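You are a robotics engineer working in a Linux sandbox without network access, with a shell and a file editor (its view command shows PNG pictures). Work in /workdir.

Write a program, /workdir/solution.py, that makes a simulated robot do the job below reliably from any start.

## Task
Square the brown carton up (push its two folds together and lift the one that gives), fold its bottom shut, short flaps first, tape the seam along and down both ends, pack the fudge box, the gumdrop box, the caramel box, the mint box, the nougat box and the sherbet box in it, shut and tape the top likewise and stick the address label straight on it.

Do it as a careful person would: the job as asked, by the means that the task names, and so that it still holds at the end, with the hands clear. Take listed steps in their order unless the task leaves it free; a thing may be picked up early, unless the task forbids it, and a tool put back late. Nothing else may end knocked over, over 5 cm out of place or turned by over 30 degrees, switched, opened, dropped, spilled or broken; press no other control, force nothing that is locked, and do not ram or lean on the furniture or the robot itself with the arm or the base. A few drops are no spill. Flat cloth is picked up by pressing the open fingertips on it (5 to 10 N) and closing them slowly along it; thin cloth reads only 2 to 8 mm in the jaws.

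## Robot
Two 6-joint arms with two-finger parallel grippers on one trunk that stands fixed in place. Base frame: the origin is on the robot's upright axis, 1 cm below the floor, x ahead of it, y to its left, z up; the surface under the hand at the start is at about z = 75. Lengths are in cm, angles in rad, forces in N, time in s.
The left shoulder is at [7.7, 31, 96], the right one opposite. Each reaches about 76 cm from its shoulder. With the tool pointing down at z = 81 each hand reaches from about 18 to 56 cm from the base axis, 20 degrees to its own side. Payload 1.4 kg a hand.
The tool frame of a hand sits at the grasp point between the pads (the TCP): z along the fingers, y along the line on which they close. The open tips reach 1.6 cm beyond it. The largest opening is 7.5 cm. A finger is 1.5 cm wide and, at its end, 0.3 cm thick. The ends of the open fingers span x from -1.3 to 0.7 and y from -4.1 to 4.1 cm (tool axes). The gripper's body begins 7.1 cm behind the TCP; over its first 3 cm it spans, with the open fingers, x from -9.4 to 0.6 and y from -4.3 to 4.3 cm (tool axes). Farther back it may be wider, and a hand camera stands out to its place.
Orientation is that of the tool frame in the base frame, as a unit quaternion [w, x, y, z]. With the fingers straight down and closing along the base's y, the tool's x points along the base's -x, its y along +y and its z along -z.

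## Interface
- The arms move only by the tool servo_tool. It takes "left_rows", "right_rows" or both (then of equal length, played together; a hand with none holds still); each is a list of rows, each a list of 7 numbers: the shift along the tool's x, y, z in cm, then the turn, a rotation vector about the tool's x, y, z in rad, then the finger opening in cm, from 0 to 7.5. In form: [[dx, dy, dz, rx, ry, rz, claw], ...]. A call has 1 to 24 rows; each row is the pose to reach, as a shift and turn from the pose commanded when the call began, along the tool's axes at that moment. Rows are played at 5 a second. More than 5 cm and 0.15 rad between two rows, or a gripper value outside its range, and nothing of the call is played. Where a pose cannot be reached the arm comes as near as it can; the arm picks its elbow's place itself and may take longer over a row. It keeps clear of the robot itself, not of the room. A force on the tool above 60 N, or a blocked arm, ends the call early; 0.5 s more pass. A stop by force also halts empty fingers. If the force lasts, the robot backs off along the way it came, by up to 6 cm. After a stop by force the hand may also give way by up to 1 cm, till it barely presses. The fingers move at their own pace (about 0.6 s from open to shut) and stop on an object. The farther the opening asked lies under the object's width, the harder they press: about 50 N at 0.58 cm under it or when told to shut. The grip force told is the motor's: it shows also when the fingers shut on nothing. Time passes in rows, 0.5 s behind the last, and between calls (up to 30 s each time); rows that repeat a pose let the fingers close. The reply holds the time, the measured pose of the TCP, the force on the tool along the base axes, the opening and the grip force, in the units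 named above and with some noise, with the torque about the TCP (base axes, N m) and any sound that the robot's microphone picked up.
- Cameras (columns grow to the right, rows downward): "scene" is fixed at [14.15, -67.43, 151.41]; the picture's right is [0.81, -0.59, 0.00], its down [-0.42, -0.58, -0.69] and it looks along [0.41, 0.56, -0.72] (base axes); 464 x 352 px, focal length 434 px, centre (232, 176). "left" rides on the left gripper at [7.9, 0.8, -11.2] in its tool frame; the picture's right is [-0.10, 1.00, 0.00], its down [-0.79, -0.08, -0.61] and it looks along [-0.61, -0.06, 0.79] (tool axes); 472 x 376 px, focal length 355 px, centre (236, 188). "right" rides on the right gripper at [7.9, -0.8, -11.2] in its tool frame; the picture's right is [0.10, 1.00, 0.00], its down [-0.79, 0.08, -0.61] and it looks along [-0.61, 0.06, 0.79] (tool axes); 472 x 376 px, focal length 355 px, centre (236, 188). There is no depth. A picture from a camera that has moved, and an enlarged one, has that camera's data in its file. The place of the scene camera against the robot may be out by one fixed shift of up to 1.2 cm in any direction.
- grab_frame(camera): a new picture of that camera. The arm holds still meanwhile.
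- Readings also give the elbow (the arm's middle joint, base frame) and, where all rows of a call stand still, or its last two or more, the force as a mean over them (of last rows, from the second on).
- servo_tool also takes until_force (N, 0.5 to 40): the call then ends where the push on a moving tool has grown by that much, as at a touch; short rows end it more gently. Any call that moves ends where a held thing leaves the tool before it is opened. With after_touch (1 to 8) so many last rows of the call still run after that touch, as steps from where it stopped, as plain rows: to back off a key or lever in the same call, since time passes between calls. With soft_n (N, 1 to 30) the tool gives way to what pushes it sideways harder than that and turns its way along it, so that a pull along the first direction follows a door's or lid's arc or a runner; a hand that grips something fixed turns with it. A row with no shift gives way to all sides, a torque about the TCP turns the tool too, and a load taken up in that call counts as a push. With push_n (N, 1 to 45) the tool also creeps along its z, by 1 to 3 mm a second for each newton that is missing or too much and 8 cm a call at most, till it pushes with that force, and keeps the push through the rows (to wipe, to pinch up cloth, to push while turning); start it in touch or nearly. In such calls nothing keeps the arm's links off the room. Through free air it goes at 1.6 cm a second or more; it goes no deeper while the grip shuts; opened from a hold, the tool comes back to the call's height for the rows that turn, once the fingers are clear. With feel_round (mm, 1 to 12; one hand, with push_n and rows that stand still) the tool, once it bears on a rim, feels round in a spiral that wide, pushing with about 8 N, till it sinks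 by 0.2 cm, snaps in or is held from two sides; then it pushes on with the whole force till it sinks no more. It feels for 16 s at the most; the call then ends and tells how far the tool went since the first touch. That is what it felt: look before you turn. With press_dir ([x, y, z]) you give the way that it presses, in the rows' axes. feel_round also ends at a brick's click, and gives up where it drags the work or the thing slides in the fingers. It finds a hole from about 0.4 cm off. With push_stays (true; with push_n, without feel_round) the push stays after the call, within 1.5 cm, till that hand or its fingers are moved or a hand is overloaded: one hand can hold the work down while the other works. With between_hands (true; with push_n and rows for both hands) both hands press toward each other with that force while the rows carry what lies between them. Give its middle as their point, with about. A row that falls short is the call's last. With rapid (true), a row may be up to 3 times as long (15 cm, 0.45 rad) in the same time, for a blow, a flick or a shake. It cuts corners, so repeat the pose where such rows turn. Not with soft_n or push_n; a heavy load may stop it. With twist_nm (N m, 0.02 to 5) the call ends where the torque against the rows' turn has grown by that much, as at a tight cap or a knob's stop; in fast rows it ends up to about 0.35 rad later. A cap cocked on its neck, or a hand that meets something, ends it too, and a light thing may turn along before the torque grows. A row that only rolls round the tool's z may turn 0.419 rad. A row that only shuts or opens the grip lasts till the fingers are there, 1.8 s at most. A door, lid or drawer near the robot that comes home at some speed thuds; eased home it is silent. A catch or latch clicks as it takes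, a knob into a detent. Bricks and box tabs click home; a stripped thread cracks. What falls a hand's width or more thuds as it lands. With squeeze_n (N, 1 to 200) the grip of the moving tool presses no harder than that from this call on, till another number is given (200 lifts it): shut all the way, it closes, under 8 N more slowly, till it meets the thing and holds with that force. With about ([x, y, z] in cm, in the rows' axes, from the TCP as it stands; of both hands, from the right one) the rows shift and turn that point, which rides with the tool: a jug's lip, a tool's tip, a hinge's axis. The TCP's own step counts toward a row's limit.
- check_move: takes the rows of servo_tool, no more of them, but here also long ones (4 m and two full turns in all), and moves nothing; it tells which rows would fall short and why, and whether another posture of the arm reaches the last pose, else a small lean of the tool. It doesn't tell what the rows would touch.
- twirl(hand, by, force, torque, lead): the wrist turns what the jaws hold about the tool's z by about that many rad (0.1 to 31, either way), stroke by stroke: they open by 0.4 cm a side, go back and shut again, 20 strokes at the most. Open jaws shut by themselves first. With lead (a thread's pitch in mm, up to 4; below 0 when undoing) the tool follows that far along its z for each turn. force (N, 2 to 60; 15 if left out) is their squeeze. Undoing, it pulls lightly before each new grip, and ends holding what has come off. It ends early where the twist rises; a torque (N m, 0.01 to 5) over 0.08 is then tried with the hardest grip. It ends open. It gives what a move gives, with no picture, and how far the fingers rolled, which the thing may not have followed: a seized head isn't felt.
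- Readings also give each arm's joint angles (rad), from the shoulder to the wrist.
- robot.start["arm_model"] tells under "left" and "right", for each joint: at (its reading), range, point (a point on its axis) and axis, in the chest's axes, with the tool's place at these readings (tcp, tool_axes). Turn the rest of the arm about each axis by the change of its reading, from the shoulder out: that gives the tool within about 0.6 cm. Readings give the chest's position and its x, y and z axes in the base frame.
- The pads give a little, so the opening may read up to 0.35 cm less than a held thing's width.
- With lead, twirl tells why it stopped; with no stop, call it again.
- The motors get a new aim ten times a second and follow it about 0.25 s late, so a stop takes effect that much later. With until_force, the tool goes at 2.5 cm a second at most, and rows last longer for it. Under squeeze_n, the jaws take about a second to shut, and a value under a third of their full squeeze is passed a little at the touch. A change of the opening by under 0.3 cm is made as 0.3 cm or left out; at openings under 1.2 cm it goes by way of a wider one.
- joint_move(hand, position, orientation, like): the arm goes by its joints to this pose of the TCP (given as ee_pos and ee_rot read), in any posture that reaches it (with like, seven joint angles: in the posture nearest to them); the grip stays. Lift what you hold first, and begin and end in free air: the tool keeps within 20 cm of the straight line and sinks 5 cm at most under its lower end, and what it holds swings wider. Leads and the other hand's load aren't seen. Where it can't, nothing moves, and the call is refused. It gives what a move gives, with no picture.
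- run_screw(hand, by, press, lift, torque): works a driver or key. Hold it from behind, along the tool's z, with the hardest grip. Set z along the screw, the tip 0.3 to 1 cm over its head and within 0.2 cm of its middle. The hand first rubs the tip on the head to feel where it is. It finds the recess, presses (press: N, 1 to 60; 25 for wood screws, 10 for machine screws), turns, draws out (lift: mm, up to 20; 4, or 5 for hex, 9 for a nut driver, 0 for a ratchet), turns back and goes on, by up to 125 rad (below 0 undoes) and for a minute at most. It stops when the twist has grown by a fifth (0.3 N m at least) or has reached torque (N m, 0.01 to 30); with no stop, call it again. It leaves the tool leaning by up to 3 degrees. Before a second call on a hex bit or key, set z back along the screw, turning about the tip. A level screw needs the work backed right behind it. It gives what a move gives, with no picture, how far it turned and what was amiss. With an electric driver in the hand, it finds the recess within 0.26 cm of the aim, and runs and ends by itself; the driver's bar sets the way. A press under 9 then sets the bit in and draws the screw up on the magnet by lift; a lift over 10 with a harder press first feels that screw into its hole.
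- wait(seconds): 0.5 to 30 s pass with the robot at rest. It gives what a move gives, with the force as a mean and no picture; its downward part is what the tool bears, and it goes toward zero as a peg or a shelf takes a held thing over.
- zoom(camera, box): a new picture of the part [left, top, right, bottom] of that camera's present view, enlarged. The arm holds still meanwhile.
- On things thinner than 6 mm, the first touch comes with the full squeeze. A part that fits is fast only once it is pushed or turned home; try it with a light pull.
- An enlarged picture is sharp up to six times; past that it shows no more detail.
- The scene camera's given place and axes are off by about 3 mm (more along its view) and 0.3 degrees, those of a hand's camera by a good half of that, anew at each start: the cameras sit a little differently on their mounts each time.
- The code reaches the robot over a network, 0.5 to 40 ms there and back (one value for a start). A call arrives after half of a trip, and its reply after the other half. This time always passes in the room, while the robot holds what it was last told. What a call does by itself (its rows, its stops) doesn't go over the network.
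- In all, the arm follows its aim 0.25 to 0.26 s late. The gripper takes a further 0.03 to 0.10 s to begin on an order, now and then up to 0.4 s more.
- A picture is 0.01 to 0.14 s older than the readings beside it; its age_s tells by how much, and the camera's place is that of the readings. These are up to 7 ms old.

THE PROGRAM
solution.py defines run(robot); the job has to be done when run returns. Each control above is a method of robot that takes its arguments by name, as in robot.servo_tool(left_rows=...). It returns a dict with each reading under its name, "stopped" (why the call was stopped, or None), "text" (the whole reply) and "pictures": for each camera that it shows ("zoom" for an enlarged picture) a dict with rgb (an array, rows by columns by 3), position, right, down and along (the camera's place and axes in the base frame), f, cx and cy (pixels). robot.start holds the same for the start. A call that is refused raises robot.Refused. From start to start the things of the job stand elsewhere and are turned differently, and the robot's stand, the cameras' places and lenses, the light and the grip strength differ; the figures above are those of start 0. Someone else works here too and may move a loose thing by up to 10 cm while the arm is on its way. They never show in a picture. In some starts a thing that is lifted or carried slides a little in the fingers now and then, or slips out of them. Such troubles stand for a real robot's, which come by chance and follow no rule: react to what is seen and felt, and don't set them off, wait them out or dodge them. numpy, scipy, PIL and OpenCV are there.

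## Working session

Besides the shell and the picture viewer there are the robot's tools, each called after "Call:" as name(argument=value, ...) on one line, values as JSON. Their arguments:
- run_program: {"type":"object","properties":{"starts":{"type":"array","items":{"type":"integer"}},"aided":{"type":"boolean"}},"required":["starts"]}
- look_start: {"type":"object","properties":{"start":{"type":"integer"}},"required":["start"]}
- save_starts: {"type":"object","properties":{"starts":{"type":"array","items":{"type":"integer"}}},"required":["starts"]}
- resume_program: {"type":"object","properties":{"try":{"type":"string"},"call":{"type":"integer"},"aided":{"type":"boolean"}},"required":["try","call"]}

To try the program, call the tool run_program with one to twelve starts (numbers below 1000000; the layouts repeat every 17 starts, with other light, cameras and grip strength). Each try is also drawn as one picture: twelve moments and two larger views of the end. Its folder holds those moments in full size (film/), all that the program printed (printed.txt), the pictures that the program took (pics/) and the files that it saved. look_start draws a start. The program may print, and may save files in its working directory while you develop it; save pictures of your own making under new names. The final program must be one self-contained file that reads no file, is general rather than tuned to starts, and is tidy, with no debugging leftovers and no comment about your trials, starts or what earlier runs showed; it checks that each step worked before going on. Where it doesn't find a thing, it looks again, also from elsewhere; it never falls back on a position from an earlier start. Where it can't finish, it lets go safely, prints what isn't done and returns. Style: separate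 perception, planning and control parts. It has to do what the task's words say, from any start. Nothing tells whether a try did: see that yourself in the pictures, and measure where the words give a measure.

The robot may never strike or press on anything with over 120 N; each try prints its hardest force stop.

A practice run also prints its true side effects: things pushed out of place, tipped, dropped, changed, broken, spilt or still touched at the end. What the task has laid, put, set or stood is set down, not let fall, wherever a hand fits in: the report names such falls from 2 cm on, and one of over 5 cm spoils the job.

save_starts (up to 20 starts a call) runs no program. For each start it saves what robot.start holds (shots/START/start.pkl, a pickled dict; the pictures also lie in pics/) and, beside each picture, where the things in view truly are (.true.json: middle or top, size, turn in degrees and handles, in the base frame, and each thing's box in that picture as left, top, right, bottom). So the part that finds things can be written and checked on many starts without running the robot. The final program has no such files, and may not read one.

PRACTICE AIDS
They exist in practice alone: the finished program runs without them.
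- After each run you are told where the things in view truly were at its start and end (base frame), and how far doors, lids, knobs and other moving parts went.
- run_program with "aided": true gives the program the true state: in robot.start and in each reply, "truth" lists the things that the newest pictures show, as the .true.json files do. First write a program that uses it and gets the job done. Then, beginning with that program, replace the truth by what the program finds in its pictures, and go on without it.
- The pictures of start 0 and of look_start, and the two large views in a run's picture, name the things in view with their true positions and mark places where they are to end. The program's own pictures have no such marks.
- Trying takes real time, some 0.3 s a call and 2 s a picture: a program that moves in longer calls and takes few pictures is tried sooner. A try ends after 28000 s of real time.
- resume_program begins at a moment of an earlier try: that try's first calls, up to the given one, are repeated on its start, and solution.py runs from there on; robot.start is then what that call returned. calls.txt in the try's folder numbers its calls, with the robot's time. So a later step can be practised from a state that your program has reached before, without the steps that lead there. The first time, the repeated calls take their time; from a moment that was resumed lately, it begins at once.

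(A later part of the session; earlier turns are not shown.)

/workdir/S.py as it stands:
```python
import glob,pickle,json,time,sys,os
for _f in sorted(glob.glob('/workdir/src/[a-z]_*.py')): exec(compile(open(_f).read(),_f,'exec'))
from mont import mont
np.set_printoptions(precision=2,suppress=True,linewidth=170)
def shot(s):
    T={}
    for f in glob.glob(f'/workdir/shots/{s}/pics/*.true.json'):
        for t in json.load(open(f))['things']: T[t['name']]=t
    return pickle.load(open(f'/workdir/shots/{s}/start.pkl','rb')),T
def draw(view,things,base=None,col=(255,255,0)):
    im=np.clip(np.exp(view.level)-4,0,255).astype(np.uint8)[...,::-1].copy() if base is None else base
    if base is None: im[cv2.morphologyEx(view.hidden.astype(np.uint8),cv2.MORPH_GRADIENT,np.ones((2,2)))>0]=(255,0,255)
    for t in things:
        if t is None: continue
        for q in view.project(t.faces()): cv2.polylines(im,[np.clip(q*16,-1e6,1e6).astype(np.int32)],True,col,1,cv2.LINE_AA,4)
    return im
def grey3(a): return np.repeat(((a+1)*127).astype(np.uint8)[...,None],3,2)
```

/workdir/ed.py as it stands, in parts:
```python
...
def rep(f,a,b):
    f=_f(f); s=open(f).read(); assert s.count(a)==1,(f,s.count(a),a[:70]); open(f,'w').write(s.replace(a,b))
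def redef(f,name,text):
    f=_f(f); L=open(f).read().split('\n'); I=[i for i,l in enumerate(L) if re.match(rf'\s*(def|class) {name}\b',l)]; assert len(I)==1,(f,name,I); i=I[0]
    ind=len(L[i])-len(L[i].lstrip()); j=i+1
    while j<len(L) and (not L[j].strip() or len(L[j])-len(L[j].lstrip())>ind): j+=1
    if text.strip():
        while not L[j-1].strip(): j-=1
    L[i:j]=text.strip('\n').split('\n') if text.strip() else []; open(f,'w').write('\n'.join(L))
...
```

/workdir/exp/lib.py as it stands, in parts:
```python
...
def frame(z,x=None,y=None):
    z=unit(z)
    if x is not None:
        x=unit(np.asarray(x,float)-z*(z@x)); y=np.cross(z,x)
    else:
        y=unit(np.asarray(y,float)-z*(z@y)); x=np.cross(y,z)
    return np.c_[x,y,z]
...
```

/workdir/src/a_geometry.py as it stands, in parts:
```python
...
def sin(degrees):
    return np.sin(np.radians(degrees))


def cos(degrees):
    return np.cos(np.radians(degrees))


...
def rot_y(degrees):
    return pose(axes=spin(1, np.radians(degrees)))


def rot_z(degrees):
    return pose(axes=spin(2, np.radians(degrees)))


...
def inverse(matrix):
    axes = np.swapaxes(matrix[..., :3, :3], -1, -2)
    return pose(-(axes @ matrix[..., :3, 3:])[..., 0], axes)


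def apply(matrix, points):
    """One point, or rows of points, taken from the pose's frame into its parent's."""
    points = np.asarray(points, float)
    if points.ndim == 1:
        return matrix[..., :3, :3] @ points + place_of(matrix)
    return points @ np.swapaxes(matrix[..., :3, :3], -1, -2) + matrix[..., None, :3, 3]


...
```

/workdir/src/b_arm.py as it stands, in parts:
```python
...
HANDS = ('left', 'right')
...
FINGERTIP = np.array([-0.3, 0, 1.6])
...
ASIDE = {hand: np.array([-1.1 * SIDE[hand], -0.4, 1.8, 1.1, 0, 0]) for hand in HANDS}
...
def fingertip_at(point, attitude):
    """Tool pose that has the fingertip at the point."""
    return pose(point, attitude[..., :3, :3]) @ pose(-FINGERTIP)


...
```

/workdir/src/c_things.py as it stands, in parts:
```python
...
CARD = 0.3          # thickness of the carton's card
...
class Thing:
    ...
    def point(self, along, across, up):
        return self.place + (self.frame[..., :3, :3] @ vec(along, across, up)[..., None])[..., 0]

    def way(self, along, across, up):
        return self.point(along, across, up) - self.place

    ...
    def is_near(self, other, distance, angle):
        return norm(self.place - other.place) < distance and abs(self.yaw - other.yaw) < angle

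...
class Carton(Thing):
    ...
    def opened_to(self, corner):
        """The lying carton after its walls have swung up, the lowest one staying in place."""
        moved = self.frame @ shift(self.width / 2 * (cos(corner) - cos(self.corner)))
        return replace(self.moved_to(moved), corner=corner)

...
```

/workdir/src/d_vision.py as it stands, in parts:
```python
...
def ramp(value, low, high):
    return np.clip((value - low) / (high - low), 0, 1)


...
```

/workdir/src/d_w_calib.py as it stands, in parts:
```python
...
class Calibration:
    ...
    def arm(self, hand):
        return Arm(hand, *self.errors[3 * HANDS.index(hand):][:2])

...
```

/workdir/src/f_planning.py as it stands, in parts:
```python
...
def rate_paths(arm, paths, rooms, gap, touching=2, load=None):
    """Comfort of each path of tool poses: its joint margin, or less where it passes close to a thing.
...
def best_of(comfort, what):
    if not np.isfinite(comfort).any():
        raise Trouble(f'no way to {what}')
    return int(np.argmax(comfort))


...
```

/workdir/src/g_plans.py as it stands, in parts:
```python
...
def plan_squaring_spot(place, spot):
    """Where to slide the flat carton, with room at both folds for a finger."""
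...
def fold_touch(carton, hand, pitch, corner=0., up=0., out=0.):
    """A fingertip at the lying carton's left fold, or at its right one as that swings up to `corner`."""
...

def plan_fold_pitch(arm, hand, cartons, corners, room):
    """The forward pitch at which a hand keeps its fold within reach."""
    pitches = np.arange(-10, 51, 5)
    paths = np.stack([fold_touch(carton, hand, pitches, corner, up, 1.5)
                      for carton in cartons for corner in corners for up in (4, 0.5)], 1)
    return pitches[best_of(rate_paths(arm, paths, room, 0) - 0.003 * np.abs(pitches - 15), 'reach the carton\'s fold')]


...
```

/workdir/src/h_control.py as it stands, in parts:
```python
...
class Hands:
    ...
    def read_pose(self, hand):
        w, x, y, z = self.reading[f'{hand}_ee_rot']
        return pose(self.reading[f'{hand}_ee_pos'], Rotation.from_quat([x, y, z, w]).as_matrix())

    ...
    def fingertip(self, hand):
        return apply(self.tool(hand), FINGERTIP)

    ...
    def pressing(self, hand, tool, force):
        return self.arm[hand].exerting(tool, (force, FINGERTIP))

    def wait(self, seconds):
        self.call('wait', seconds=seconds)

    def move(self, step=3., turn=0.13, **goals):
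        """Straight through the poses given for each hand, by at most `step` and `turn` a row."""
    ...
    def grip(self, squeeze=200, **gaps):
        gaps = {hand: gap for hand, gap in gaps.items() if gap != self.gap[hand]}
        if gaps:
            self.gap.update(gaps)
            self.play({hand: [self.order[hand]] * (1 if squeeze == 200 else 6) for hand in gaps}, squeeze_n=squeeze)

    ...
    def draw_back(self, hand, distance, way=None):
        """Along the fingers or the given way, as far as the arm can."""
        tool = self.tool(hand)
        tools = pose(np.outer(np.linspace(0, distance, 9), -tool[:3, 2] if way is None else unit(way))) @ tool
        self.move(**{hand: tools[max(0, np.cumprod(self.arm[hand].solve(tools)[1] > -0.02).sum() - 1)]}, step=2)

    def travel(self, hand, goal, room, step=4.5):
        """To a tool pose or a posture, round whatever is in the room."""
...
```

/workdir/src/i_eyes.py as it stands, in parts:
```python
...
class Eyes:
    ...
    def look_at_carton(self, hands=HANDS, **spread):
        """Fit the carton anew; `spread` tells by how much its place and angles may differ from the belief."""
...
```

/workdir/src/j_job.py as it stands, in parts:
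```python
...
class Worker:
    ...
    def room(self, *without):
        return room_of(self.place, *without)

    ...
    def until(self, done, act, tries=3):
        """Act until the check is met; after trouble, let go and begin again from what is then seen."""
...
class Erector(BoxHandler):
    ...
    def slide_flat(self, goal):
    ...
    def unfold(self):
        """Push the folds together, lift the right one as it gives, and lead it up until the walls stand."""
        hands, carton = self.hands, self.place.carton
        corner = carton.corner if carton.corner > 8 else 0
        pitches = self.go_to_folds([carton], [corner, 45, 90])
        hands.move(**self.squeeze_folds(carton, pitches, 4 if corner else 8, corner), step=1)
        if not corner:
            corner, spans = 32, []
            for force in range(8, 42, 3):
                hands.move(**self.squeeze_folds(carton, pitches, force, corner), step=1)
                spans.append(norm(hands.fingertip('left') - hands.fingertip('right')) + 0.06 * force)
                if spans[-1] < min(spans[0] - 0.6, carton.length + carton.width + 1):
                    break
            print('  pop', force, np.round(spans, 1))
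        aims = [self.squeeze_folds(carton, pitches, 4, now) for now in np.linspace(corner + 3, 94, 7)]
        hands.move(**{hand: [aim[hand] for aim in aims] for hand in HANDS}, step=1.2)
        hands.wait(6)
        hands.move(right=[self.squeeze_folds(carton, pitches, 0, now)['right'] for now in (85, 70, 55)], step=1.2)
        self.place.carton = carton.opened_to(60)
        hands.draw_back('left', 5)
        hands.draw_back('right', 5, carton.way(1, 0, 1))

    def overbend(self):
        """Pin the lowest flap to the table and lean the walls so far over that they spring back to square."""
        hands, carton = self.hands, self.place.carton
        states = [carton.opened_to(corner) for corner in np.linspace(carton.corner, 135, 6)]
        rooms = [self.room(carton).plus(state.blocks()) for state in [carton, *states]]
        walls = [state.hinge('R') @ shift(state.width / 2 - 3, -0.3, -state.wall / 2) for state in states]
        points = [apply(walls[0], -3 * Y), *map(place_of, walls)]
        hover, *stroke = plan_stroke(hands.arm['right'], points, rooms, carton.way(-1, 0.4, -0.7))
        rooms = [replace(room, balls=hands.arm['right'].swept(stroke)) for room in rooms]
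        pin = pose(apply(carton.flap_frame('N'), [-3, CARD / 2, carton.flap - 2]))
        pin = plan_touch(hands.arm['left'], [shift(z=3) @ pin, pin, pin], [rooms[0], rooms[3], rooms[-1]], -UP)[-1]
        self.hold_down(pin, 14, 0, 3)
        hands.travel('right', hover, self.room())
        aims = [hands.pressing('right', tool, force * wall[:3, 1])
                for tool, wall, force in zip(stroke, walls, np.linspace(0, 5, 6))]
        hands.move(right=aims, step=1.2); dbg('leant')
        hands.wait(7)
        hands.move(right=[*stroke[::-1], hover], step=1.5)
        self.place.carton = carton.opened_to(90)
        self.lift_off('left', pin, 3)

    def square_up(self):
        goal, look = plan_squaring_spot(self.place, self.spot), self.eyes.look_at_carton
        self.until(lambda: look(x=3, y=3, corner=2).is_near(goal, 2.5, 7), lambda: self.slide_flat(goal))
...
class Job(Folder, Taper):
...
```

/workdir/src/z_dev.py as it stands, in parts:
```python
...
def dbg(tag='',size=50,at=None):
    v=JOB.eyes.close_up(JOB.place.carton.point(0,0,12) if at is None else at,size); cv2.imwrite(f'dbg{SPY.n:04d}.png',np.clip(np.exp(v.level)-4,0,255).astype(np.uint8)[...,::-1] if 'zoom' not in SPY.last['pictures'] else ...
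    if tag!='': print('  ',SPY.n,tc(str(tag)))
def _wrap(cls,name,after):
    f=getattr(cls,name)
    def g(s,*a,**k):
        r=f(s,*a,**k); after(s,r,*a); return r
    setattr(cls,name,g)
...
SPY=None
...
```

```bash
cd /workdir && cat src/b_arm.py src/i_eyes.py; cat dry.py tmp/dry_more.py
```

```text
# =============================================================================================
# Model of the arms
# =============================================================================================

HANDS = ('left', 'right')
OTHER = {'left': 'right', 'right': 'left'}
SIDE = {'left': -1, 'right': 1}
JOINT_RANGE = np.array([[-2.58, -1.535, 0.035, -1.535, -1.535, -2.059],
                        [2.58, 2.059, 3.054, 1.535, 1.535, 2.059]])
STIFFNESS = np.array([8000, 8000, 8000, 1000, 1000, 1000.])     # N cm per rad
UPPER_ARM, FOREARM, WRIST_LINK, ELBOW_SET = 26.4, 25.22, 7.4, 0.24
WRIST_TO_TOOL = np.array([4.4, 0, 16.62])
FINGERTIP = np.array([-0.3, 0, 1.6])
OPEN = 7.5
ASIDE = {hand: np.array([-1.1 * SIDE[hand], -0.4, 1.8, 1.1, 0, 0]) for hand in HANDS}
REST = {hand: np.array([-2.05 * SIDE[hand], -0.5, 1.95, 1.1, 0, 0]) for hand in HANDS}
PEDESTAL = Block(shift(2, 0, 85), np.array([15.3, 50, 4]))
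TRUNK = Block(shift(-5.5, 0, 135), np.array([4, 4, 45]))

# Balls (x, y, z, radius) in the tool frame that cover the hand and one shut finger.
HAND_BALLS = np.array([[-4.4, 0, -14.5, 3.3], [-4.4, 0, -11.5, 3.3], [-7, 2.6, -8.8, 2.6],
                       [-7, -2.6, -8.8, 2.6], [-1.8, 2.6, -8.8, 2.6], [-1.8, -2.6, -8.8, 2.6],
                       [1.5, 0, -12.5, 1], [3.5, 0, -12.3, 1], [5.5, 0, -12, 1], [8.3, 0, -11.7, 2]])
FINGER_BALLS = np.array([[-4.5, 1, -5.3, 2], [-1.7, 1, -4, 2], [-1, 0.8, -2, 1.5],
                         [-0.5, 0.5, -0.3, 1], [-0.3, 0.3, 1, 0.7]])
LINK_RADIUS = 3.8


def fingertip_at(point, attitude):
    """Tool pose that has the fingertip at the point."""
    return pose(point, attitude[..., :3, :3]) @ pose(-FINGERTIP)


def hand_camera(hand):
    """The camera's pose in the tool frame."""
    along, right = unit([-0.61, 0.06 * SIDE[hand], 0.79]), unit([0.1 * SIDE[hand], 1, 0])
    right = unit(right - along * (along @ right))
    return pose([7.9, -0.8 * SIDE[hand], -11.2], np.c_[right, np.cross(along, right), along])


class Arm:
    """Kinematics of one arm, given the errors of its mount and of its joint readings."""

    def __init__(self, hand, mount_error=np.zeros(6), joint_error=np.zeros(6)):
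        self.base = shift(6, -30 * SIDE[hand], 96) @ twist(mount_error)
        self.joint_error = np.radians(joint_error)

    def chain(self, joints):
        """Tool pose, and the points shoulder, elbow, wrist, hand root and wrist motor."""
        q = np.moveaxis(joints + self.joint_error, -1, 0)
        swing = self.base[:3, :3] @ spin(2, q[0])
        shoulder = place_of(self.base) + 2 * swing[..., 0]
        elbow = shoulder + UPPER_ARM * (swing @ spin(1, q[1]))[..., 2]
        wrist = elbow + FOREARM * (swing @ spin(1, q[1] + q[2] - ELBOW_SET))[..., 2]
        link = swing @ spin(1, q[1] + q[2] + q[3])
        root = wrist + WRIST_LINK * link[..., 2]
        axes = link @ spin(0, q[4]) @ spin(2, q[5])
        return pose(root + axes @ WRIST_TO_TOOL, axes), (shoulder, elbow, wrist, root, root - 6.5 * link[..., 0])

    def tool(self, joints):
        return self.chain(joints)[0]

    def solve(self, tool):
        """Joint readings for a tool pose, and the margin to their limits (below 0: out of reach)."""
        local = inverse(self.base) @ tool
        root = apply(local, -WRIST_TO_TOOL)
        swing = np.arctan2(root[..., 1], root[..., 0])
        axes = spin(2, -swing) @ local[..., :3, :3]
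        pitch = np.arctan2(axes[..., 0, 2], axes[..., 2, 2]) % (2 * np.pi)
        out = norm(root[..., :2]) - 2 - WRIST_LINK * np.sin(pitch)
        up = root[..., 2] - WRIST_LINK * np.cos(pitch)
        span = np.hypot(out, up)
        bend = np.arccos(np.clip((span ** 2 - UPPER_ARM ** 2 - FOREARM ** 2) / (2 * UPPER_ARM * FOREARM), -1, 1))
        lean = np.arctan2(out, up) - np.arctan2(FOREARM * np.sin(bend), UPPER_ARM + FOREARM * np.cos(bend))
        joints = np.stack([swing, lean, bend + ELBOW_SET, pitch - lean - bend - ELBOW_SET,
                           -np.arcsin(np.clip(axes[..., 1, 2], -1, 1)),
                           np.arctan2(axes[..., 1, 0], axes[..., 1, 1])], -1) - self.joint_error
        margin = np.minimum(joints - JOINT_RANGE[0], JOINT_RANGE[1] - joints).min(-1)
        return joints, np.minimum(margin, (UPPER_ARM + FOREARM - span) / 10)

    def balls(self, joints, gap, load=None):
        """Middles and radii of balls that cover the load, arm and hand; the fingertips come last."""
        tool, (shoulder, elbow, wrist, root, motor) = self.chain(joints)
        parts = np.linspace(0.2, 1, 5)
        links = np.stack([shoulder + part * (elbow - shoulder) for part in parts[1:]]
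                         + [elbow + part * (wrist - elbow) for part in parts] + [root, motor], -2)
        finger = FINGER_BALLS + [0, gap / 2, 0, 0]
        fingers = np.stack([finger, finger * [1, -1, 1, 1]], 1).reshape(-1, 4)
        local = np.vstack(([] if load is None else [load]) + [HAND_BALLS, fingers])
        return (np.concatenate([links, apply(tool, local[:, :3])], -2),
                np.r_[np.full(links.shape[-2], LINK_RADIUS), local[:, 3]])

    def swept(self, tools, gap=0., load=None):
        """The balls of all these tool poses together."""
        middles, radii = self.balls(self.solve(np.reshape(tools, (-1, 4, 4)))[0], gap, load)
        return middles.reshape(-1, 3), np.tile(radii, len(middles))

    def exerting(self, tool, *forces):
        """The pose to aim at so that the soft arm, stopped at `tool`, exerts each (force, tool point)."""
        joints = self.solve(tool)[0]
        nudged = self.tool(joints + 1e-5 * np.eye(7, 6, -1))
        torques = sum((apply(nudged[1:], point) - apply(nudged[0], point)) / 1e-5 @ force for force, point in forces)
        return self.tool(joints + torques / STIFFNESS)


# =============================================================================================
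# Control: taking pictures, and keeping track of the things
# =============================================================================================

class Eyes:
    """Points the cameras, and enters what they find in the workplace."""

    def __init__(self, hands, place):
        self.hands, self.place = hands, place
        self.calibration = Calibration()
        self.overview = None

    def shoot(self, camera, box=None):
        hands = self.hands
        if box is None:
            picture = hands.call('grab_frame', camera=camera)['pictures'][camera]
        else:
            picture = hands.call('zoom', camera=camera, box=[int(side) for side in box])['pictures']['zoom']
        return Shot(camera, picture, {hand: hands.joints(hand) for hand in HANDS},
                    {hand: hands.opening(hand) for hand in HANDS}, dict(hands.load))

    def view(self, camera, box=None):
        return self.calibration.view(self.shoot(camera, box))

    def close_up(self, point, size):
        """The scene camera's view of about so many cm round a point."""
        whole = self.overview
        half = whole.size / 2 * min(1., whole.focal * size / norm(point - place_of(whole.frame)) / whole.size[1])
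        middle = np.clip(whole.project(point), half, whole.size - half)
        return self.view('scene', [*(middle - half), *(middle + half)])

    def tour(self, hand, targets, distances, room):
        hands, shots = self.hands, []
        room = replace(room, balls=hands.balls(OTHER[hand]))
        for joints in spread_out([viewpoints(hand, hands.arm[hand], target, distances, room) for target in targets],
                                 hands.joints(hand)):
            with contextlib.suppress(Trouble):
                hands.travel(hand, joints, room)
                shots.append(self.shoot(hand))
        return shots

    def glance(self, hand, target, distances, unlike=(), near=None, steepness=35):
        """Views of the target from a handy posture, away from the given views: one, or none if there is no way."""
        hands, room = self.hands, room_of(self.place)
        if hands.busy(hand) or hands.load[hand] is not None:
            return []
        arm = hands.arm[hand]
        joints = viewpoints(hand, arm, target, distances, replace(room, balls=hands.balls(OTHER[hand])), steepness)
        if not len(joints):
            return []
        cost = norm((joints - (hands.joints(hand) if near is None else near)) * [1.5, 1, 1, 1, 1, 0.7])
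        sights = unit(place_of(arm.tool(joints) @ hand_camera(hand)) - target)
        for view in unlike:
            cost += 6 * ramp(norm(sights - unit(place_of(view.frame) - target)), 0.6, 0)
        middles, radii = arm.balls(joints, 0)
        scene_line = np.linspace(target, place_of(self.overview.frame), 20)
        cost += 3 * ramp((cdist(middles.reshape(-1, 3), scene_line).min(1).reshape(-1, len(radii)) - radii).min(1), 16, 0)
        for index in np.argsort(cost)[:3]:
            with contextlib.suppress(Trouble):
                hands.travel(hand, joints[index], room)
                return [self.view(hand)]
        return []

    def survey(self):
        """Calibrate the arms and cameras on the flat carton, then find everything else."""
        hands, place, calibration = self.hands, self.place, self.calibration
        for hand in HANDS:
            hands.travel(hand, REST[hand], Room(84))
        hands.grip(left=0, right=0)
        carton = self.find_carton_roughly()
        room = Room(carton.table + 7, (Block(shift(carton.x + 54, 0, 100), vec(30, 100, 60)),))
        width, height = self.overview.size
        shots = [self.shoot('scene', [left * width, top * height, (left + 0.6) * width, (top + 0.6) * height])
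                 for left, top in zip(*grid([0, 0.4], [0, 0.4]))]
        sides = []
        for hand in HANDS:
            side = SIDE[hand]
            corners = [(17, 10), (17, -10), (-17, 10), (-17, -10), (17, 10), (17, -10), (-10, 0), (10, 0), (0, 0)]
            shots += self.tour(hand, [carton.point(side * along, across, 0) for along, across in corners], (25, 45), room)
            beside = [(-7, 34), (12, 34), (20, 18)]
            sides += self.tour(hand, [carton.place + [ahead, -side * out, 0] for ahead, out in beside], (33, 48), room)
            hands.travel(hand, REST[hand], room)
        place.carton, miss = calibration.fit(shots, carton)
        if miss > 0.25:
            raise Trouble('the cameras do not agree on where the carton lies')
        hands.arm = {hand: calibration.arm(hand) for hand in HANDS}
        views = [calibration.view(shot) for shot in shots + sides]
        for ahead, out in ((0, 30), (20, 25), (-10, 40), (10, 50)):
            missing = self.find_things(views)
            for hand in {'left' if name in BOXES else 'right' for name in missing}:
                targets = [carton.place + [ahead + step, -SIDE[hand] * out, 0] for step in (-8, 8)]
                views += [calibration.view(shot) for shot in self.tour(hand, targets, (30, 55), room)]
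            if not missing:
                return self.find_furniture(views)
        raise Trouble('not found: ' + ', '.join(missing))

    def find_carton_roughly(self):
        self.overview = self.view('scene')
        carton = find_flat_carton(self.overview, 75)
        for hand, side in itertools.product(HANDS, (-10, 10, -25)):
            if not carton:
                for shot in self.tour(hand, [vec(42, side, 75)], (48, 62), Room(88)):
                    carton = find_flat_carton(self.calibration.view(shot), 75)
                self.hands.travel(hand, REST[hand], Room(88))
        if not carton:
            raise Trouble('not found: the carton')
        return carton

    def find_things(self, views):
        """Look for what is not found yet; gives the names of what is still missing."""
        place, (x, y, table) = self.place, self.place.carton.place
        place.gun = place.gun or find_gun(Gun(x - 13, y - 40, table, 0), 21, views)
        place.label = place.label or find_label(Label(x + 20, y - 28, table, 0), 18, views)
        for name in sorted(set(BOXES) - set(place.boxes), key=PLAINEST_FIRST.index):
            box = find_box(name, Box(x + 5, y + 25, table, 0), 36, views, place.things())
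            if box:
                place.boxes[name] = box
        found = {'tape gun': place.gun, 'label': place.label, **dict.fromkeys(BOXES), **place.boxes}
        return [name for name, thing in found.items() if not thing]

    def find_furniture(self, views):
        place, middle = self.place, self.place.carton.place
        place.edges = [find_edge(middle + 10 * X, 90, np.arange(30, 80, 0.7), 50, views),
                       find_edge(middle + 10 * X, -90, np.arange(40, 80, 0.7), 50, views),
                       find_edge(middle, 180, np.arange(13, 30, 0.7), 90, views)]
        front = find_edge(middle + 6 * Y, 180, -np.arange(16, 45, 0.7), 40, views)
        place.board = Board(front.x, front.y, front.table, front.yaw + 180)

    def look_at_carton(self, hands=HANDS, **spread):
        """Fit the carton anew; `spread` tells by how much its place and angles may differ from the belief."""
        expected, views = self.place.carton, []
        spread = {**dict(x=1.5, y=1.5, yaw=4), **spread}
        middle = expected.faces().reshape(-1, 3).mean(0)
        for wider in (1, 2, 4):
            for hand in hands:
                views += self.glance(hand, middle, (36, 52), views)
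            sightings = [sight_carton(view) for view in views + [self.close_up(middle, 44 + 6 * wider)]]
            carton = fit_carton(expected, {name: sigma * wider for name, sigma in spread.items()}, sightings)
            if carton:
                self.place.carton = carton
                return carton
        raise Trouble('the carton is not as it should be')

    def look_for(self, thing, find, hands, height):
        """Find a thing again from two sides, and farther afield if it is not where it was."""
        middle, views = thing.faces().reshape(-1, 3).mean(0), []
        for reach, distances in ((4, (18, 30)), (13, (28, 45)), (26, (38, 58))):
            for hand in hands:
                views += self.glance(hand, middle, np.add(distances, height), views, steepness=30)
            found = find(reach, views + [self.close_up(middle, 20 + height + 2 * reach)])
            if found:
                return found
        raise Trouble(f'the {type(thing).__name__.lower()} is not to be seen')

    def look_at_box(self, name):
        place, box = self.place, self.place.boxes[name]
        place.boxes[name] = self.look_for(box, lambda reach, views: find_box(name, box, reach, views, place.things(box)),
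                                          HANDS if box.y < 5 else ('left', 'left'), 0)
        return place.boxes[name]

    def look_at_gun(self):
        gun = self.place.gun
        self.place.gun = self.look_for(gun, lambda reach, views: find_gun(gun, reach, views), ('right', 'right'), 10)
        return self.place.gun

    def still_there(self, hand, thing, likeness):
        """Whether the hand's camera, as far as it can tell, shows the thing in its place."""
        view = self.view(hand)
        match, visible = agreement(thing, Sighting(view, likeness(view)))
        return match > 0.6 or visible < 0.2


"""kinematic dry run with perfect perception: dry.py [layouts] (from=step)"""
from tmp.g2 import *
import S, traceback
from fake import Fake
from multiprocessing import Pool
S.dbg=lambda *a,**k:None; OUT=[]; S.print=lambda *a,**k:OUT.append(' '.join(map(str,a))) if str(a[0]).startswith(('Trying','!')) else None
class V:
    def __init__(s,F): s.frame=F
Eyes.view=lambda s,cam,box=None:V(s.hands.tool(cam)@hand_camera(cam))
Eyes.still_there=lambda *a:True
def lac(s,hands=HANDS,**k):
    c=s.place.carton; v=[]
    for h in hands:
        if not s.hands.busy(h) and s.hands.load[h] is None: v+=s.glance(h,c.faces().reshape(-1,3).mean(0),(36,52),v) or OUT.append('noview') or []
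    return c
Eyes.look_at_carton=lac
def lf(s,thing,find,hands,height):
    v=[]
    for h in hands: v+=s.glance(h,thing.faces().reshape(-1,3).mean(0),np.add((18,30),height),v,steepness=30)
    if not v: OUT.append('noview '+type(thing).__name__)
    return thing
Eyes.look_for=lf
exec(open('/workdir/tmp/dry_more.py').read())
_op=Hands.opening
def opening(s,h):
    fr=sys._getframe(1); n=fr.f_code.co_name
    return fr.f_locals['box'].size[1] if 'box' in fr.f_locals else 2.1 if 'gun' in n else .3 if n=='pinch' else _op(s,h)
Hands.opening=opening
def one(n):
    del OUT[:]; R=Fake(n%17); J=S.JOB=Job(R); P=workplace(n); J.place.__dict__.update(P.__dict__); J.eyes.overview=V(pose(R.start['pictures']['scene']['position'])); J.dev={}; t0=time.time(); what=''
    try:
        for h in HANDS: J.hands.travel(h,REST[h],Room(84))
        J.eyes.survey=lambda:None
        for i,(what,step) in enumerate(J.steps()): step()
    except Exception as e: OUT.append(f'FAILED {what} {e!r} '+' < '.join(f'{f.name}:{f.lineno}' for f in traceback.extract_tb(e.__traceback__)[::-1][:5])); J.hands.robot=None; del J.eyes.survey; J.eyes.overview=None; save(f'tmp/dry/fail{n}.pkl',J)
    return f'{n} {f(J.spot) if J.spot else ""} {time.time()-t0:.0f}s '+'; '.join(dict.fromkeys(OUT)).replace('Trying again: ','~')
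if __name__=='__main__':
    for o in Pool(2).imap(one,[int(a) for a in sys.argv[1:]] or range(17)): print(o,flush=True)
```

View /workdir/start0/pics/000_scene.png

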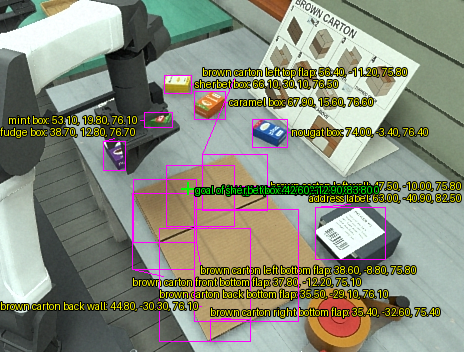

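```bash
cd /workdir && ls runs | tail -12; cat runs/056_start13/printed.txt; cat runs/056_start13/calls.txt | tail -30 | cut -c1-200; ls runs/056_start13 runs/056_start13/film; cat dm; cat tmp/dry_more.py; cat tmp/g2.py
```

```text
045_start13
046_start13
047_start13
048_start13
049_start13
050_start13
051_start13
052_start13
053_start13
054_start13
055_start13
056_start13
  142 see(40.1,-12.8,-95) c2  | T(40.1,-12.9,-95) t90 c2 
  153 see(41.2,-6.7,-85) c2  | T(41.2,-6.7,-85) t90 c2 
  pop 20 [41.6 41.7 41.7 41.7 40.6]
  173 see(40.9,-4.2,-86) c48  | T(40.8,-4.4,-86) t90 c48 
Trying again: no clear route for the arm
Trying again: no clear route for the arm
Trying again: no clear route for the arm
FAILED square the carton 185 Trouble('no clear route for the arm') plan_route:1041 < travel:1460 < hold_down:1702 < overbend:1879 < <lambda>:1893
   186 end T(40.8,-4.4,-86) t90 c48 
157 281.8 s servo_tool
158 284.2 s servo_tool
159 285.1 s servo_tool
160 286.1 s servo_tool
161 287.2 s servo_tool
162 288.2 s servo_tool
163 291.3 s servo_tool
164 294.3 s servo_tool
165 300.8 s wait
166 303.9 s servo_tool
167 305.1 s servo_tool
168 306.2 s servo_tool
169 308.0 s servo_tool
170 308.1 s grab_frame
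171 310.0 s servo_tool
172 310.1 s grab_frame
173 310.1 s zoom
174 313.4 s servo_tool
175 314.7 s servo_tool
176 315.5 s servo_tool
177 316.6 s servo_tool
178 319.1 s servo_tool
179 320.5 s servo_tool
180 321.2 s servo_tool
181 322.0 s servo_tool
182 324.4 s servo_tool
183 325.3 s servo_tool
184 326.1 s servo_tool
185 326.8 s servo_tool
186 326.9 s zoom
runs/056_start13:
calls.txt
dbg0186.png
fail.pkl
film
film.png
pics
printed.txt
solution.py

runs/056_start13/film:
00_247s.png
01_263s.png
02_263s.png
03_277s.png
04_277s.png
05_291s.png
06_291s.png
07_308s.png
08_308s.png
09_324s.png
10_324s.png
11_327s.png
#!/bin/bash
# ./dm run [cols scale] [from to]: montage of dbg pictures
cd /workdir; d=$(ls -d runs/$1* | tail -1); python3 mont.py tmp/m.png ${2:-4} ${3:-.75} $(ls $d/dbg*.png | sed -n "${4:-1},${5:-99}p")
from tmp.g1 import *
EDGE={0:29,12:18,3:24,11:16,14:32,2:17,8:16,10:29,16:25}
def workplace(s):
    T=layout(s); t=T['brown carton']; zt=t['foot_top_z'][0]; F=lambda n:pose(T[n]['centre'])@rot_z(T[n]['yaw'])
    c=Carton(0,0,zt,0).moved_to(F('brown carton')@shift(8.5)); e=EDGE.get(s,c.x-18)
    g=Gun(0,0,zt,0).moved_to(F('red tape gun')@shift(-15.35,-1.69)) if 'red tape gun' in T else Gun(c.x-13,c.y-42,zt,5)
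    B={n:Box(*T[n+' box']['centre'][:2],zt,T[n+' box']['yaw']+90,shape=tuple(np.array(T[n+' box']['size'])[[1,0,2]])) for n in BOXES if n+' box' in T}
    return Workplace(c,g,Label(0,0,zt,0).moved_to(F('address label')@rot_z(90)),Board(e+(46 if s==3 else 49),c.y+6,zt,0),B,[Thing(e,0,zt,180),Thing(0,max(41,c.y+62),zt,90),Thing(0,c.y-63,zt,-90)])
ARMS={h:Arm(h) for h in HANDS}; f=lambda t:'(%.0f,%.0f,%.0f)'%(t.x,t.y,t.yaw)
if __name__=='__main__':
  for s in range(17):
    P=workplace(s); t0=time.time(); sp=plan_work_spot(ARMS['right'],P); P.gun=plan_gun_rest(ARMS['right'],P,sp); q=plan_squaring_spot(P,sp); room=room_of(P,P.carton,*P.boxes.values()); o=[]
    for h in HANDS:
        try: o+=[plan_fold_pitch(ARMS[h],h,[P.carton,q],[0],room),plan_fold_pitch(ARMS[h],h,[q],[0,45,90]+[135]*(h=='right'),room)]
        except Trouble: o+=[None]
    ly=replace(q.moved_to(q.frame@shift(-8.5)),corner=90)
    for bend in (0,15,30,45):
        try:
            h,T=plan_pinch(ARMS,'F',standing_up(ly,sp,bend),room,.015); L=inverse(ly.flap_frame('F',-bend))@T[0]; o+=['b%d %s s%.0f sl%.0f m%.2f'%(bend,h[0],L[0,3],np.degrees(np.arcsin(L[0,2])),ARMS[h].solve(T)[1].min())]
            if len(o)>5: break
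        except Trouble: pass
    print(s,f(sp),'gun',f(P.gun),'flat',f(P.carton),f(q),*o,round(time.time()-t0))
```

View /workdir/runs/056_start13/film.png

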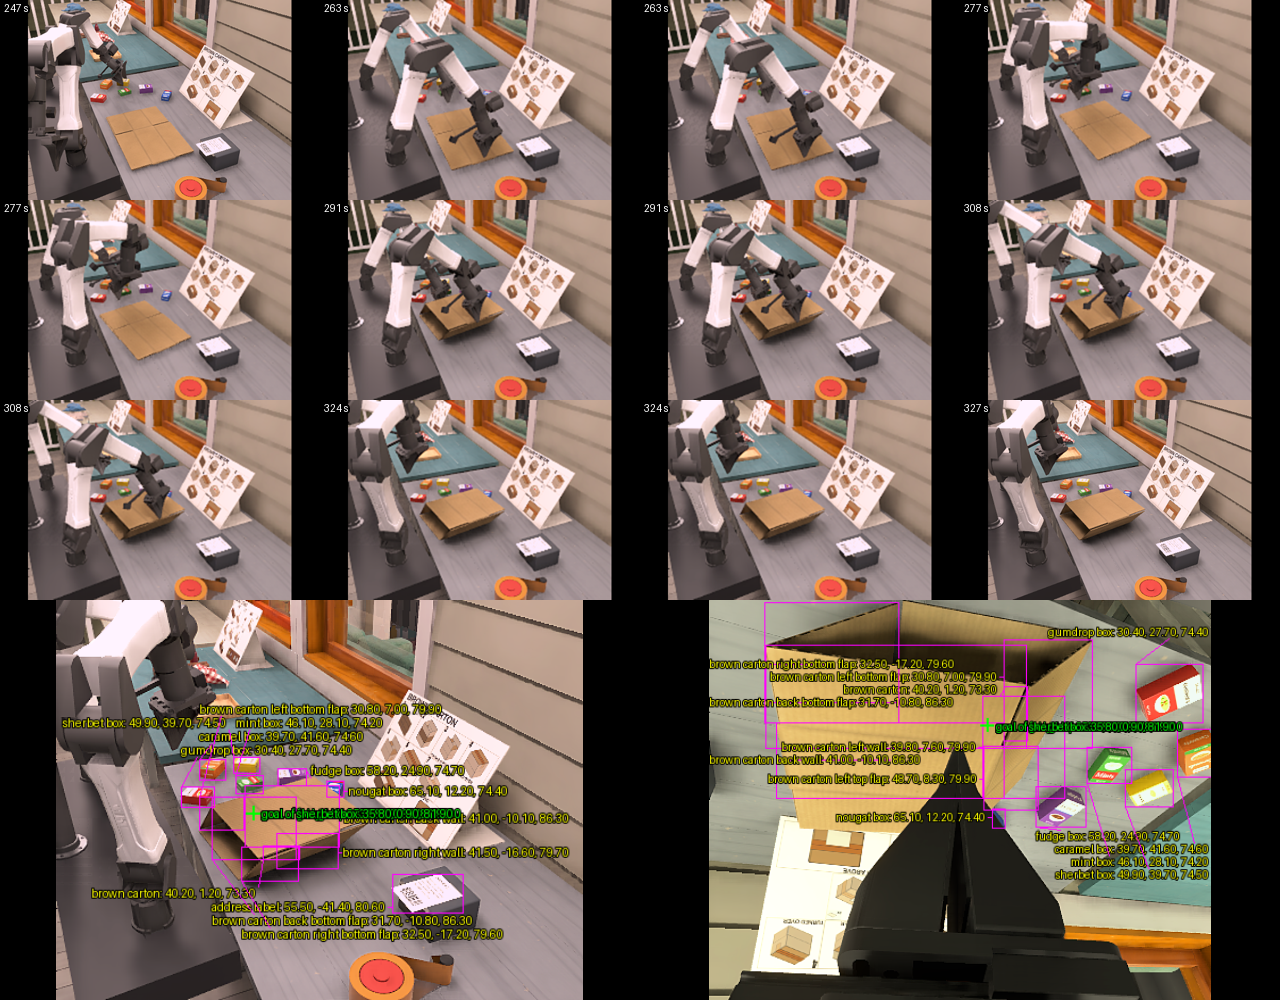

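```bash
cd /workdir && export PYTHONPATH=$PYTHONPATH:. OMP_NUM_THREADS=1 OPENBLAS_NUM_THREADS=1 && cat ed.py && cat src/a_geometry.py | sed -n 1,147p | grep -n "^def \|^class \|^[A-Z]" && cat > tmp/e1.py <<'EOF'
from ed import *
rep('g_','''def plan_fold_pitch(''','''FOLD_GAP = 5.0


def fold_straddle(carton, pitch, corner, up=0.):
    """The open fingers astride the raised right fold, with one tip on each of the walls that meet there."""
    lean = min(38, 90 - corner / 2)
    slope = max(corner, 90 - lean)
    drop = FOLD_GAP * sin(lean)
    fold = carton.length / 2 + carton.width * (cos(corner) - cos(carton.corner) / 2) + CARD / np.tan(np.radians(corner / 2))
    along = fold - drop * cos(slope) / sin(slope) - FOLD_GAP / 2 * cos(lean)
    height = carton.width * sin(corner) + 2 * CARD - drop / 2
    return fingertip_at(carton.point(along + up, 0, height + up), carton.frame @ rot_y(lean) @ rot_z(90) @ rot_y(180 - pitch))


def plan_straddle(arm, carton, corners, room):
    """Poses astride the fold at each of the angles; the first and last are clear of it."""
    pitches = np.arange(-10, 51, 5)
    stations = [(corners[0], 3), *((corner, 0) for corner in corners), (88, 3)]
    paths = np.stack([fold_straddle(carton, pitches, *station) for station in stations], 1)
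    return paths[best_of(rate_paths(arm, paths, room, FOLD_GAP) - 0.003 * np.abs(pitches - 5), 'reach the carton\\'s fold')]


def plan_fold_pitch(''')
redef('j_','overbend','''    def overbend(self):
        """Lean the walls so far over that they spring back to square; pressing down keeps the carton from sliding."""
        hands, carton = self.hands, self.place.carton
        corners = [*np.linspace(carton.corner, 88, 3), 95, 102, 113, 124, 135]
        forces = [(2, 0), (3, 0), (3, 2), (3, 6), (3, 10), (2, 10), (1.5, 10), (1.5, 10)]
        hover, *tools, clear = plan_straddle(hands.arm['right'], carton, corners, self.room(carton))
        aims = [hands.pressing('right', tool, carton.way(-push, 0, -press)) for tool, (push, press) in zip(tools, forces)]
        pitch = plan_fold_pitch(hands.arm['left'], 'left', [carton], corners[:5], self.room(carton))
        hands.grip(left=0, right=FOLD_GAP)
        hands.travel('left', fold_touch(carton, 'left', pitch, corners[0], 4, 1.5 + 3 * ramp(corners[0], 60, 90)), self.room())
        hands.travel('right', hover, self.room())
        hands.move(left=fold_touch(carton, 'left', pitch, corners[0], -0.5, 1.5), step=1.2)
        stops = [hands.pressing('left', fold_touch(carton, 'left', pitch, corner, -0.5), carton.way(3, 0, -2))
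                 for corner in corners[:5]]
        hands.move(left=stops, right=aims[:5], step=1); dbg('up')
        self.place.carton = carton.opened_to(corners[4])
        hands.draw_back('left', 8, carton.way(-1, 0, 0.7))
        hands.travel('left', ASIDE['left'], self.room()); dbg('alone')
        hands.move(right=aims[5:], step=1); dbg('leant')
        hands.wait(7)
        hands.move(right=[*tools[:3:-1], clear], step=1.2)
        self.place.carton = carton.opened_to(90)
''')
EOF
python3 tmp/e1.py && ./build && echo '{"until":3}' > dev.json && timeout 500 python3 dry.py 13 15
```

```text
"""rep(file, old, new) / redef(file, name, text): edit helpers"""
import re,glob
def _f(f): return glob.glob(f'/workdir/src/{f}*.py')[0] if '/' not in f else f
def rep(f,a,b):
    f=_f(f); s=open(f).read(); assert s.count(a)==1,(f,s.count(a),a[:70]); open(f,'w').write(s.replace(a,b))
def redef(f,name,text):
    f=_f(f); L=open(f).read().split('\n'); I=[i for i,l in enumerate(L) if re.match(rf'\s*(def|class) {name}\b',l)]; assert len(I)==1,(f,name,I); i=I[0]
    ind=len(L[i])-len(L[i].lstrip()); j=i+1
    while j<len(L) and (not L[j].strip() or len(L[j])-len(L[j].lstrip())>ind): j+=1
    if text.strip():
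        while not L[j-1].strip(): j-=1
    L[i:j]=text.strip('\n').split('\n') if text.strip() else []; open(f,'w').write('\n'.join(L))
def add(f,text,method=False):
    f=_f(f); s=open(f).read().rstrip('\n'); open(f,'w').write(s+('\n\n' if method else '\n\n\n')+text.strip('\n')+'\n\n\n')
3:Parts: geometry, models (arms and things), perception, planning, control, and the job's steps.
4:Lengths are in cm and forces in N. Joint angles are in rad, all other angles in degrees.
19:X, Y, UP = np.eye(3)
22:def sin(degrees):
26:def cos(degrees):
30:def bearing(vector):
34:def wrap(degrees, period=360):
38:def norm(vector):
42:def unit(vector):
47:def spin(axis, radians):
57:def pose(place=(0, 0, 0), axes=np.eye(3)):
64:def vec(x, y, z):
68:def shift(x=0, y=0, z=0):
72:def rot_x(degrees):
76:def rot_y(degrees):
80:def rot_z(degrees):
84:def twist(values):
89:def place_of(matrix):
93:def inverse(matrix):
98:def apply(matrix, points):
106:def turn_between(first, second):
110:def blend(first, second, part):
115:def grid(*values):
120:CORNERS = np.array(list(itertools.product((-1., 1.), repeat=3)))
121:FACES = [[0, 1, 3, 2], [4, 6, 7, 5], [0, 4, 5, 1], [2, 3, 7, 6], [1, 5, 7, 3]]
125:class Block:
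144:class Trouble(Exception):
13 (42,-6,-40) 7s 
15 (41,-6,-41) 6s 
```

Call:
resume_program(try="053_start13", call=137, aided=true)

```text
start 13: the program ran to its end; ended at 381 s after 71 calls; force stops 0; side effects: none; picture: runs/057_start13/film.png
truly, at the start (base frame, cm): brown carton middle [40.6, -4.5, 73.3], turned -95.0 degrees; fudge box middle [58.2, 24.9, 74.7], turned 73.0 degrees; brown carton inside top [36.2, -4.1, 81.9], turned -95.0 degrees; gumdrop box middle [30.4, 27.7, 74.4], turned 48.0 degrees; caramel box middle [35.7, 16.3, 74.6], turned -63.0 degrees; mint box middle [46.1, 28.1, 74.2], turned 93.0 degrees; nougat box middle [65.1, 12.2, 74.4], turned 136.0 degrees; sherbet box middle [58.8, -7.6, 74.5], turned -169.0 degrees; address label middle [55.5, -41.4, 80.6], turned -95.0 degrees; brown carton left bottom flap middle [32.0, -0.2, 74.0], turned to 0.0 degrees (shut 90.0, open 0.0); brown carton left wall middle [40.9, -1.0, 74.0], turned to 2.0 degrees (shut 90.0, open 0.0); brown carton front bottom flap middle [31.3, -3.7, 73.3], turned to 0.0 degrees (shut 90.0, open 0.0); brown carton back bottom flap middle [29.8, -20.6, 74.2], turned to 0.0 degrees (shut 90.0, open 0.0); brown carton left top flap middle [49.9, -1.7, 74.0], turned to 0.0 degrees (shut 90.0, open 0.0); brown carton right bottom flap middle [29.9, -24.1, 73.6], turned to -0.0 degrees (shut 90.0, open 0.0); brown carton back wall middle [39.2, -21.4, 74.2], turned to 178.0 degrees (shut 90.0, open 0.0)
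truly, at the end (base frame, cm): brown carton middle [41.6, 32.4, 78.1], turned -93.0 degrees; fudge box middle [59.5, 24.1, 74.7], turned 86.0 degrees; brown carton inside top [37.8, 29.6, 86.7], turned -93.0 degrees; gumdrop box middle [30.5, 27.6, 74.4], turned 47.0 degrees; nougat box middle [65.1, 12.2, 74.4], turned 136.0 degrees; address label middle [55.5, -41.4, 80.6], turned -95.0 degrees; brown carton left bottom flap middle [33.1, 35.3, 83.2], turned to -1.3 degrees (shut 90.0, open 0.0); brown carton front bottom flap middle [32.3, 32.5, 79.1], turned to 1.7 degrees (shut 90.0, open 0.0); brown carton back bottom flap middle [32.0, 15.3, 79.3], turned to -1.2 degrees (shut 90.0, open 0.0); brown carton left wall middle [42.0, 35.1, 82.3], turned to 18.5 degrees (shut 90.0, open 0.0); brown carton right bottom flap middle [32.0, 12.6, 75.0], turned to -0.1 degrees (shut 90.0, open 0.0); brown carton back wall middle [41.4, 15.2, 78.4], turned to 161.5 degrees (shut 90.0, open 0.0); brown carton left top flap middle [51.0, 35.0, 81.6], turned to -1.2 degrees (shut 90.0, open 0.0); brown carton right wall middle [41.0, 12.4, 74.2], turned to 18.5 degrees (shut 90.0, open 0.0); brown carton back top flap middle [50.7, 15.1, 77.7], turned to -1.1 degrees (shut 90.0, open 0.0); brown carton right top flap middle [49.9, 12.3, 73.6], turned to 1.3 degrees (shut 90.0, open 0.0)
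truly, parts that move: brown carton left bottom flap turns from 90 (shut) to 0 (open) degrees: 0 at the start, -5 to 0.1 on the way, -1.3 at the end; brown carton left wall turns from 90 (shut) to 0 (open) degrees: 2 at the start, 2 to 106.8 on the way, 18.5 at the end; brown carton front bottom flap turns from 90 (shut) to 0 (open) degrees: 0 at the start, 0 to 5.5 on the way, 1.7 at the end; brown carton back bottom flap turns from 90 (shut) to 0 (open) degrees: 0 at the start, -1.3 to 0 on the way, -1.2 at the end; brown carton left top flap turns from 90 (shut) to 0 (open) degrees: 0 at the start, -1.3 to 0.1 on the way, -1.2 at the end; brown carton right bottom flap turns from 90 (shut) to 0 (open) degrees: -0 at the start, -0.1 to -0 on the way, -0.1 at the end; brown carton back wall turns from 90 (shut) to 0 (open) degrees: 178 at the start, 73.2 to 178 on the way, 161.5 at the end; brown carton front top flap turns from 90 (shut) to 0 (open) degrees: 0 at the start, 0 to 0.2 on the way, 0.2 at the end
  142 see(40.1,-12.8,-95) c2  | T(40.1,-12.9,-95) t90 c2 
  153 see(41.2,-6.8,-86) c2  | T(41.2,-6.8,-85) t90 c2 
  pop 20 [41.7 41.6 41.6 41.7 40.7]
  173 see(40.8,-4.3,-87) c47  | T(40.8,-4.5,-87) t90 c48 
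   179 up T(40.1,1.3,-87) t90 c81 
   182 alone T(39.9,7.8,-87) t89 c54 
   184 leant T(38.7,17.3,-89) t87 c32 
  191 see(36.7,10.5,-91) c61  | T(38.7,17.2,-89) t90 c37 
   196 up T(41.3,14.8,-94) t88 c2 fb6 lb-5
   199 alone T(41.5,23.5,-92) t86 c18 fb2
   201 leant T(41.6,24.0,-92) t85 c18 fb2
  208 see(41.4,23.1,-92) c121  | T(41.6,23.9,-92) t85 c18 fb2
#3 square the car @208 5s
```

```bash
cd /workdir && ./dm 057 3 0.9 1 3; ./show fit_carton sight_carton refine
```

```text
# e_find.py
def fit_carton(expected, spread, sightings):
    """The carton that fits the sightings best, or None if even that leaves much of its outline empty."""
    carton, _ = search(expected, spread, sightings, rounds=6 + 2 * len(spread))
    carton = refine(carton, {name: 0.5 if name in ('x', 'y') else 2 for name in spread}, sightings)
    match, visible = np.transpose([agreement(carton, sighting) for sighting in sightings])
    return carton if visible.sum() > 0.3 and match @ visible > 0.8 * visible.sum() else None
# e_find.py
def sight_carton(view):
    """Dark pixels, as in the carton's inside or on the robot, have no tint to go by."""
    return Sighting(view, like_tint(view, view.brown, 0.13) * ramp(view.light, 3.6, 4.1))
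# d_vision.py
def refine(thing, spread, sightings):
    """Lay the outline of a nearly placed thing onto its contours."""
    names, sigma = list(spread), np.array(list(spread.values()), float)
    start = np.array([getattr(thing, name) for name in names], float)
    contours = [(inverse(sighting.view.frame), sighting.contour((thing.faces(), 1.))) for sighting in sightings]

    def misses(steps):
        faces = varied(thing, names, start + sigma * steps).faces()
        seen = [apply(camera, faces) for camera, _ in contours]
        return np.concatenate([beyond_outline(faces, rays) * norm(faces).mean() / 0.15
                               for faces, (_, rays) in zip(seen, contours)])

    return varied(thing, names, start + sigma * robust_fit(misses, len(names)))
```

View /workdir/tmp/m.png

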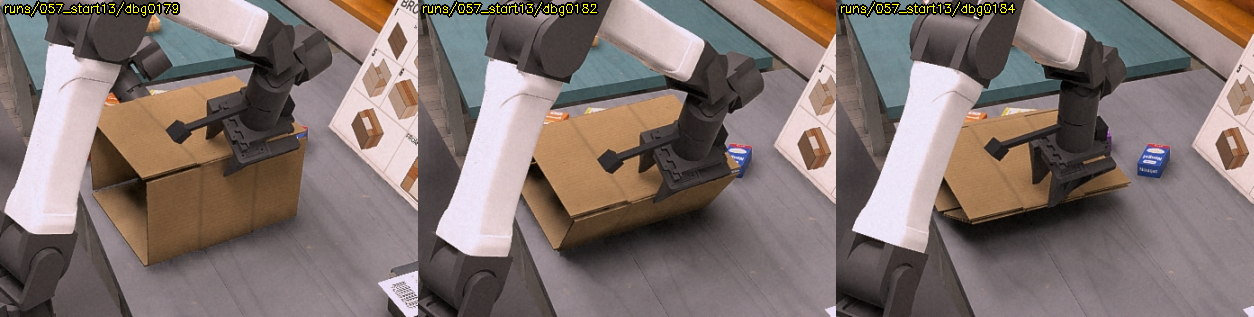

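```bash
cd /workdir && export PYTHONPATH=$PYTHONPATH:. OMP_NUM_THREADS=1 OPENBLAS_NUM_THREADS=1 && cat > tmp/e1.py <<'EOF'
from ed import *
rep('z_','''def _wrap(cls''','''def lag(tag='',hs=HANDS):
    h=JOB.hands; R=JOB.place.carton.frame[:3,:3]; F=lambda v,n=1:' '.join(f'{x:.{n}f}' for x in v)
    print('  ',SPY.n,tag,*[f"| {k[0]} tip {F(apply(inverse(JOB.place.carton.frame),h.fingertip(k)))} lag {F((apply(h.order[k],FINGERTIP)-apply(h.read_pose(k),FINGERTIP))@R)} F {F(np.array(h.reading[k+'_contact_force'])@R,0)}" for k in hs])
def _wrap(cls''')
EOF
python3 tmp/e1.py; sed -i 's/^S.dbg=lambda/S.lag=S.dbg=lambda/' dry.py
cat > tmp/x1.py <<'EOF'
def _ob(self):
        hands, carton = self.hands, self.place.carton
        corners = [*np.linspace(carton.corner, 88, 3), 95, 102, 113, 124, 135]
        forces = [(2, 0), (3, 0), (3, 2), (3, 6), (3, 10), (2, 10), (1.5, 10), (1.5, 10)]
        hover, *tools, clear = plan_straddle(hands.arm['right'], carton, corners, self.room(carton))
        aims = [hands.pressing('right', tool, carton.way(-push, 0, -press)) for tool, (push, press) in zip(tools, forces)]
        pitch = plan_fold_pitch(hands.arm['left'], 'left', [carton], corners[:5], self.room(carton))
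        hands.grip(left=0, right=FOLD_GAP)
        hands.travel('left', fold_touch(carton, 'left', pitch, corners[0], 4, 1.5 + 3 * ramp(corners[0], 60, 90)), self.room())
        hands.travel('right', hover, self.room())
        hands.move(left=fold_touch(carton, 'left', pitch, corners[0], -0.5, 1.5), step=1.2); lag('0')
        stops = [hands.pressing('left', fold_touch(carton, 'left', pitch, corner, -0.5), carton.way(3, 0, -2))
                 for corner in corners[:5]]
        for i in range(5):
            hands.move(left=stops[i], right=aims[i], step=1); lag(f'{corners[i]:.0f} {apply(inverse(carton.frame)@tools[i],FINGERTIP)}'); dbg('.')
def _uf(self):
        goal, look = plan_squaring_spot(self.place, self.spot), self.eyes.look_at_carton
        self.until(lambda: look(x=3, y=3, corner=2).is_near(goal, 2.5, 7), lambda: self.slide_flat(goal))
def _uf2(self):
        self.unfold(); self.eyes.look_at_carton(corner=15, y=3)
_st=Job.steps
Job.steps=lambda s:_st(s)[:3]+[('slide',lambda:_uf(s)),('unfold',lambda:_uf2(s)),('ob',lambda:_ob(s))]
EOF
sed -i "s/        hands.wait(6)\n        hands.move(right=\[self.squeeze/X/" src/j_job.py; python3 - <<'EOF'
import sys; sys.path.insert(0,'/workdir')
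from ed import *
rep('j_','''        hands.wait(6)
        hands.move(right=[self.squeeze''','''        lag('94'); dbg('94'); hands.wait(6); lag('94'); dbg('94')
        hands.move(right=[self.squeeze''')
EOF
./build tmp/x1.py; echo '{}' > dev.json; cat build
```

```text
#!/bin/bash
# ./build [final | extra files]
cd /workdir
if [ "$1" = final ]; then cat src/[a-y]_*.py > solution.py; else cat src/[a-z]_*.py "$@" > solution.py; fi
python3 -m py_compile solution.py
```

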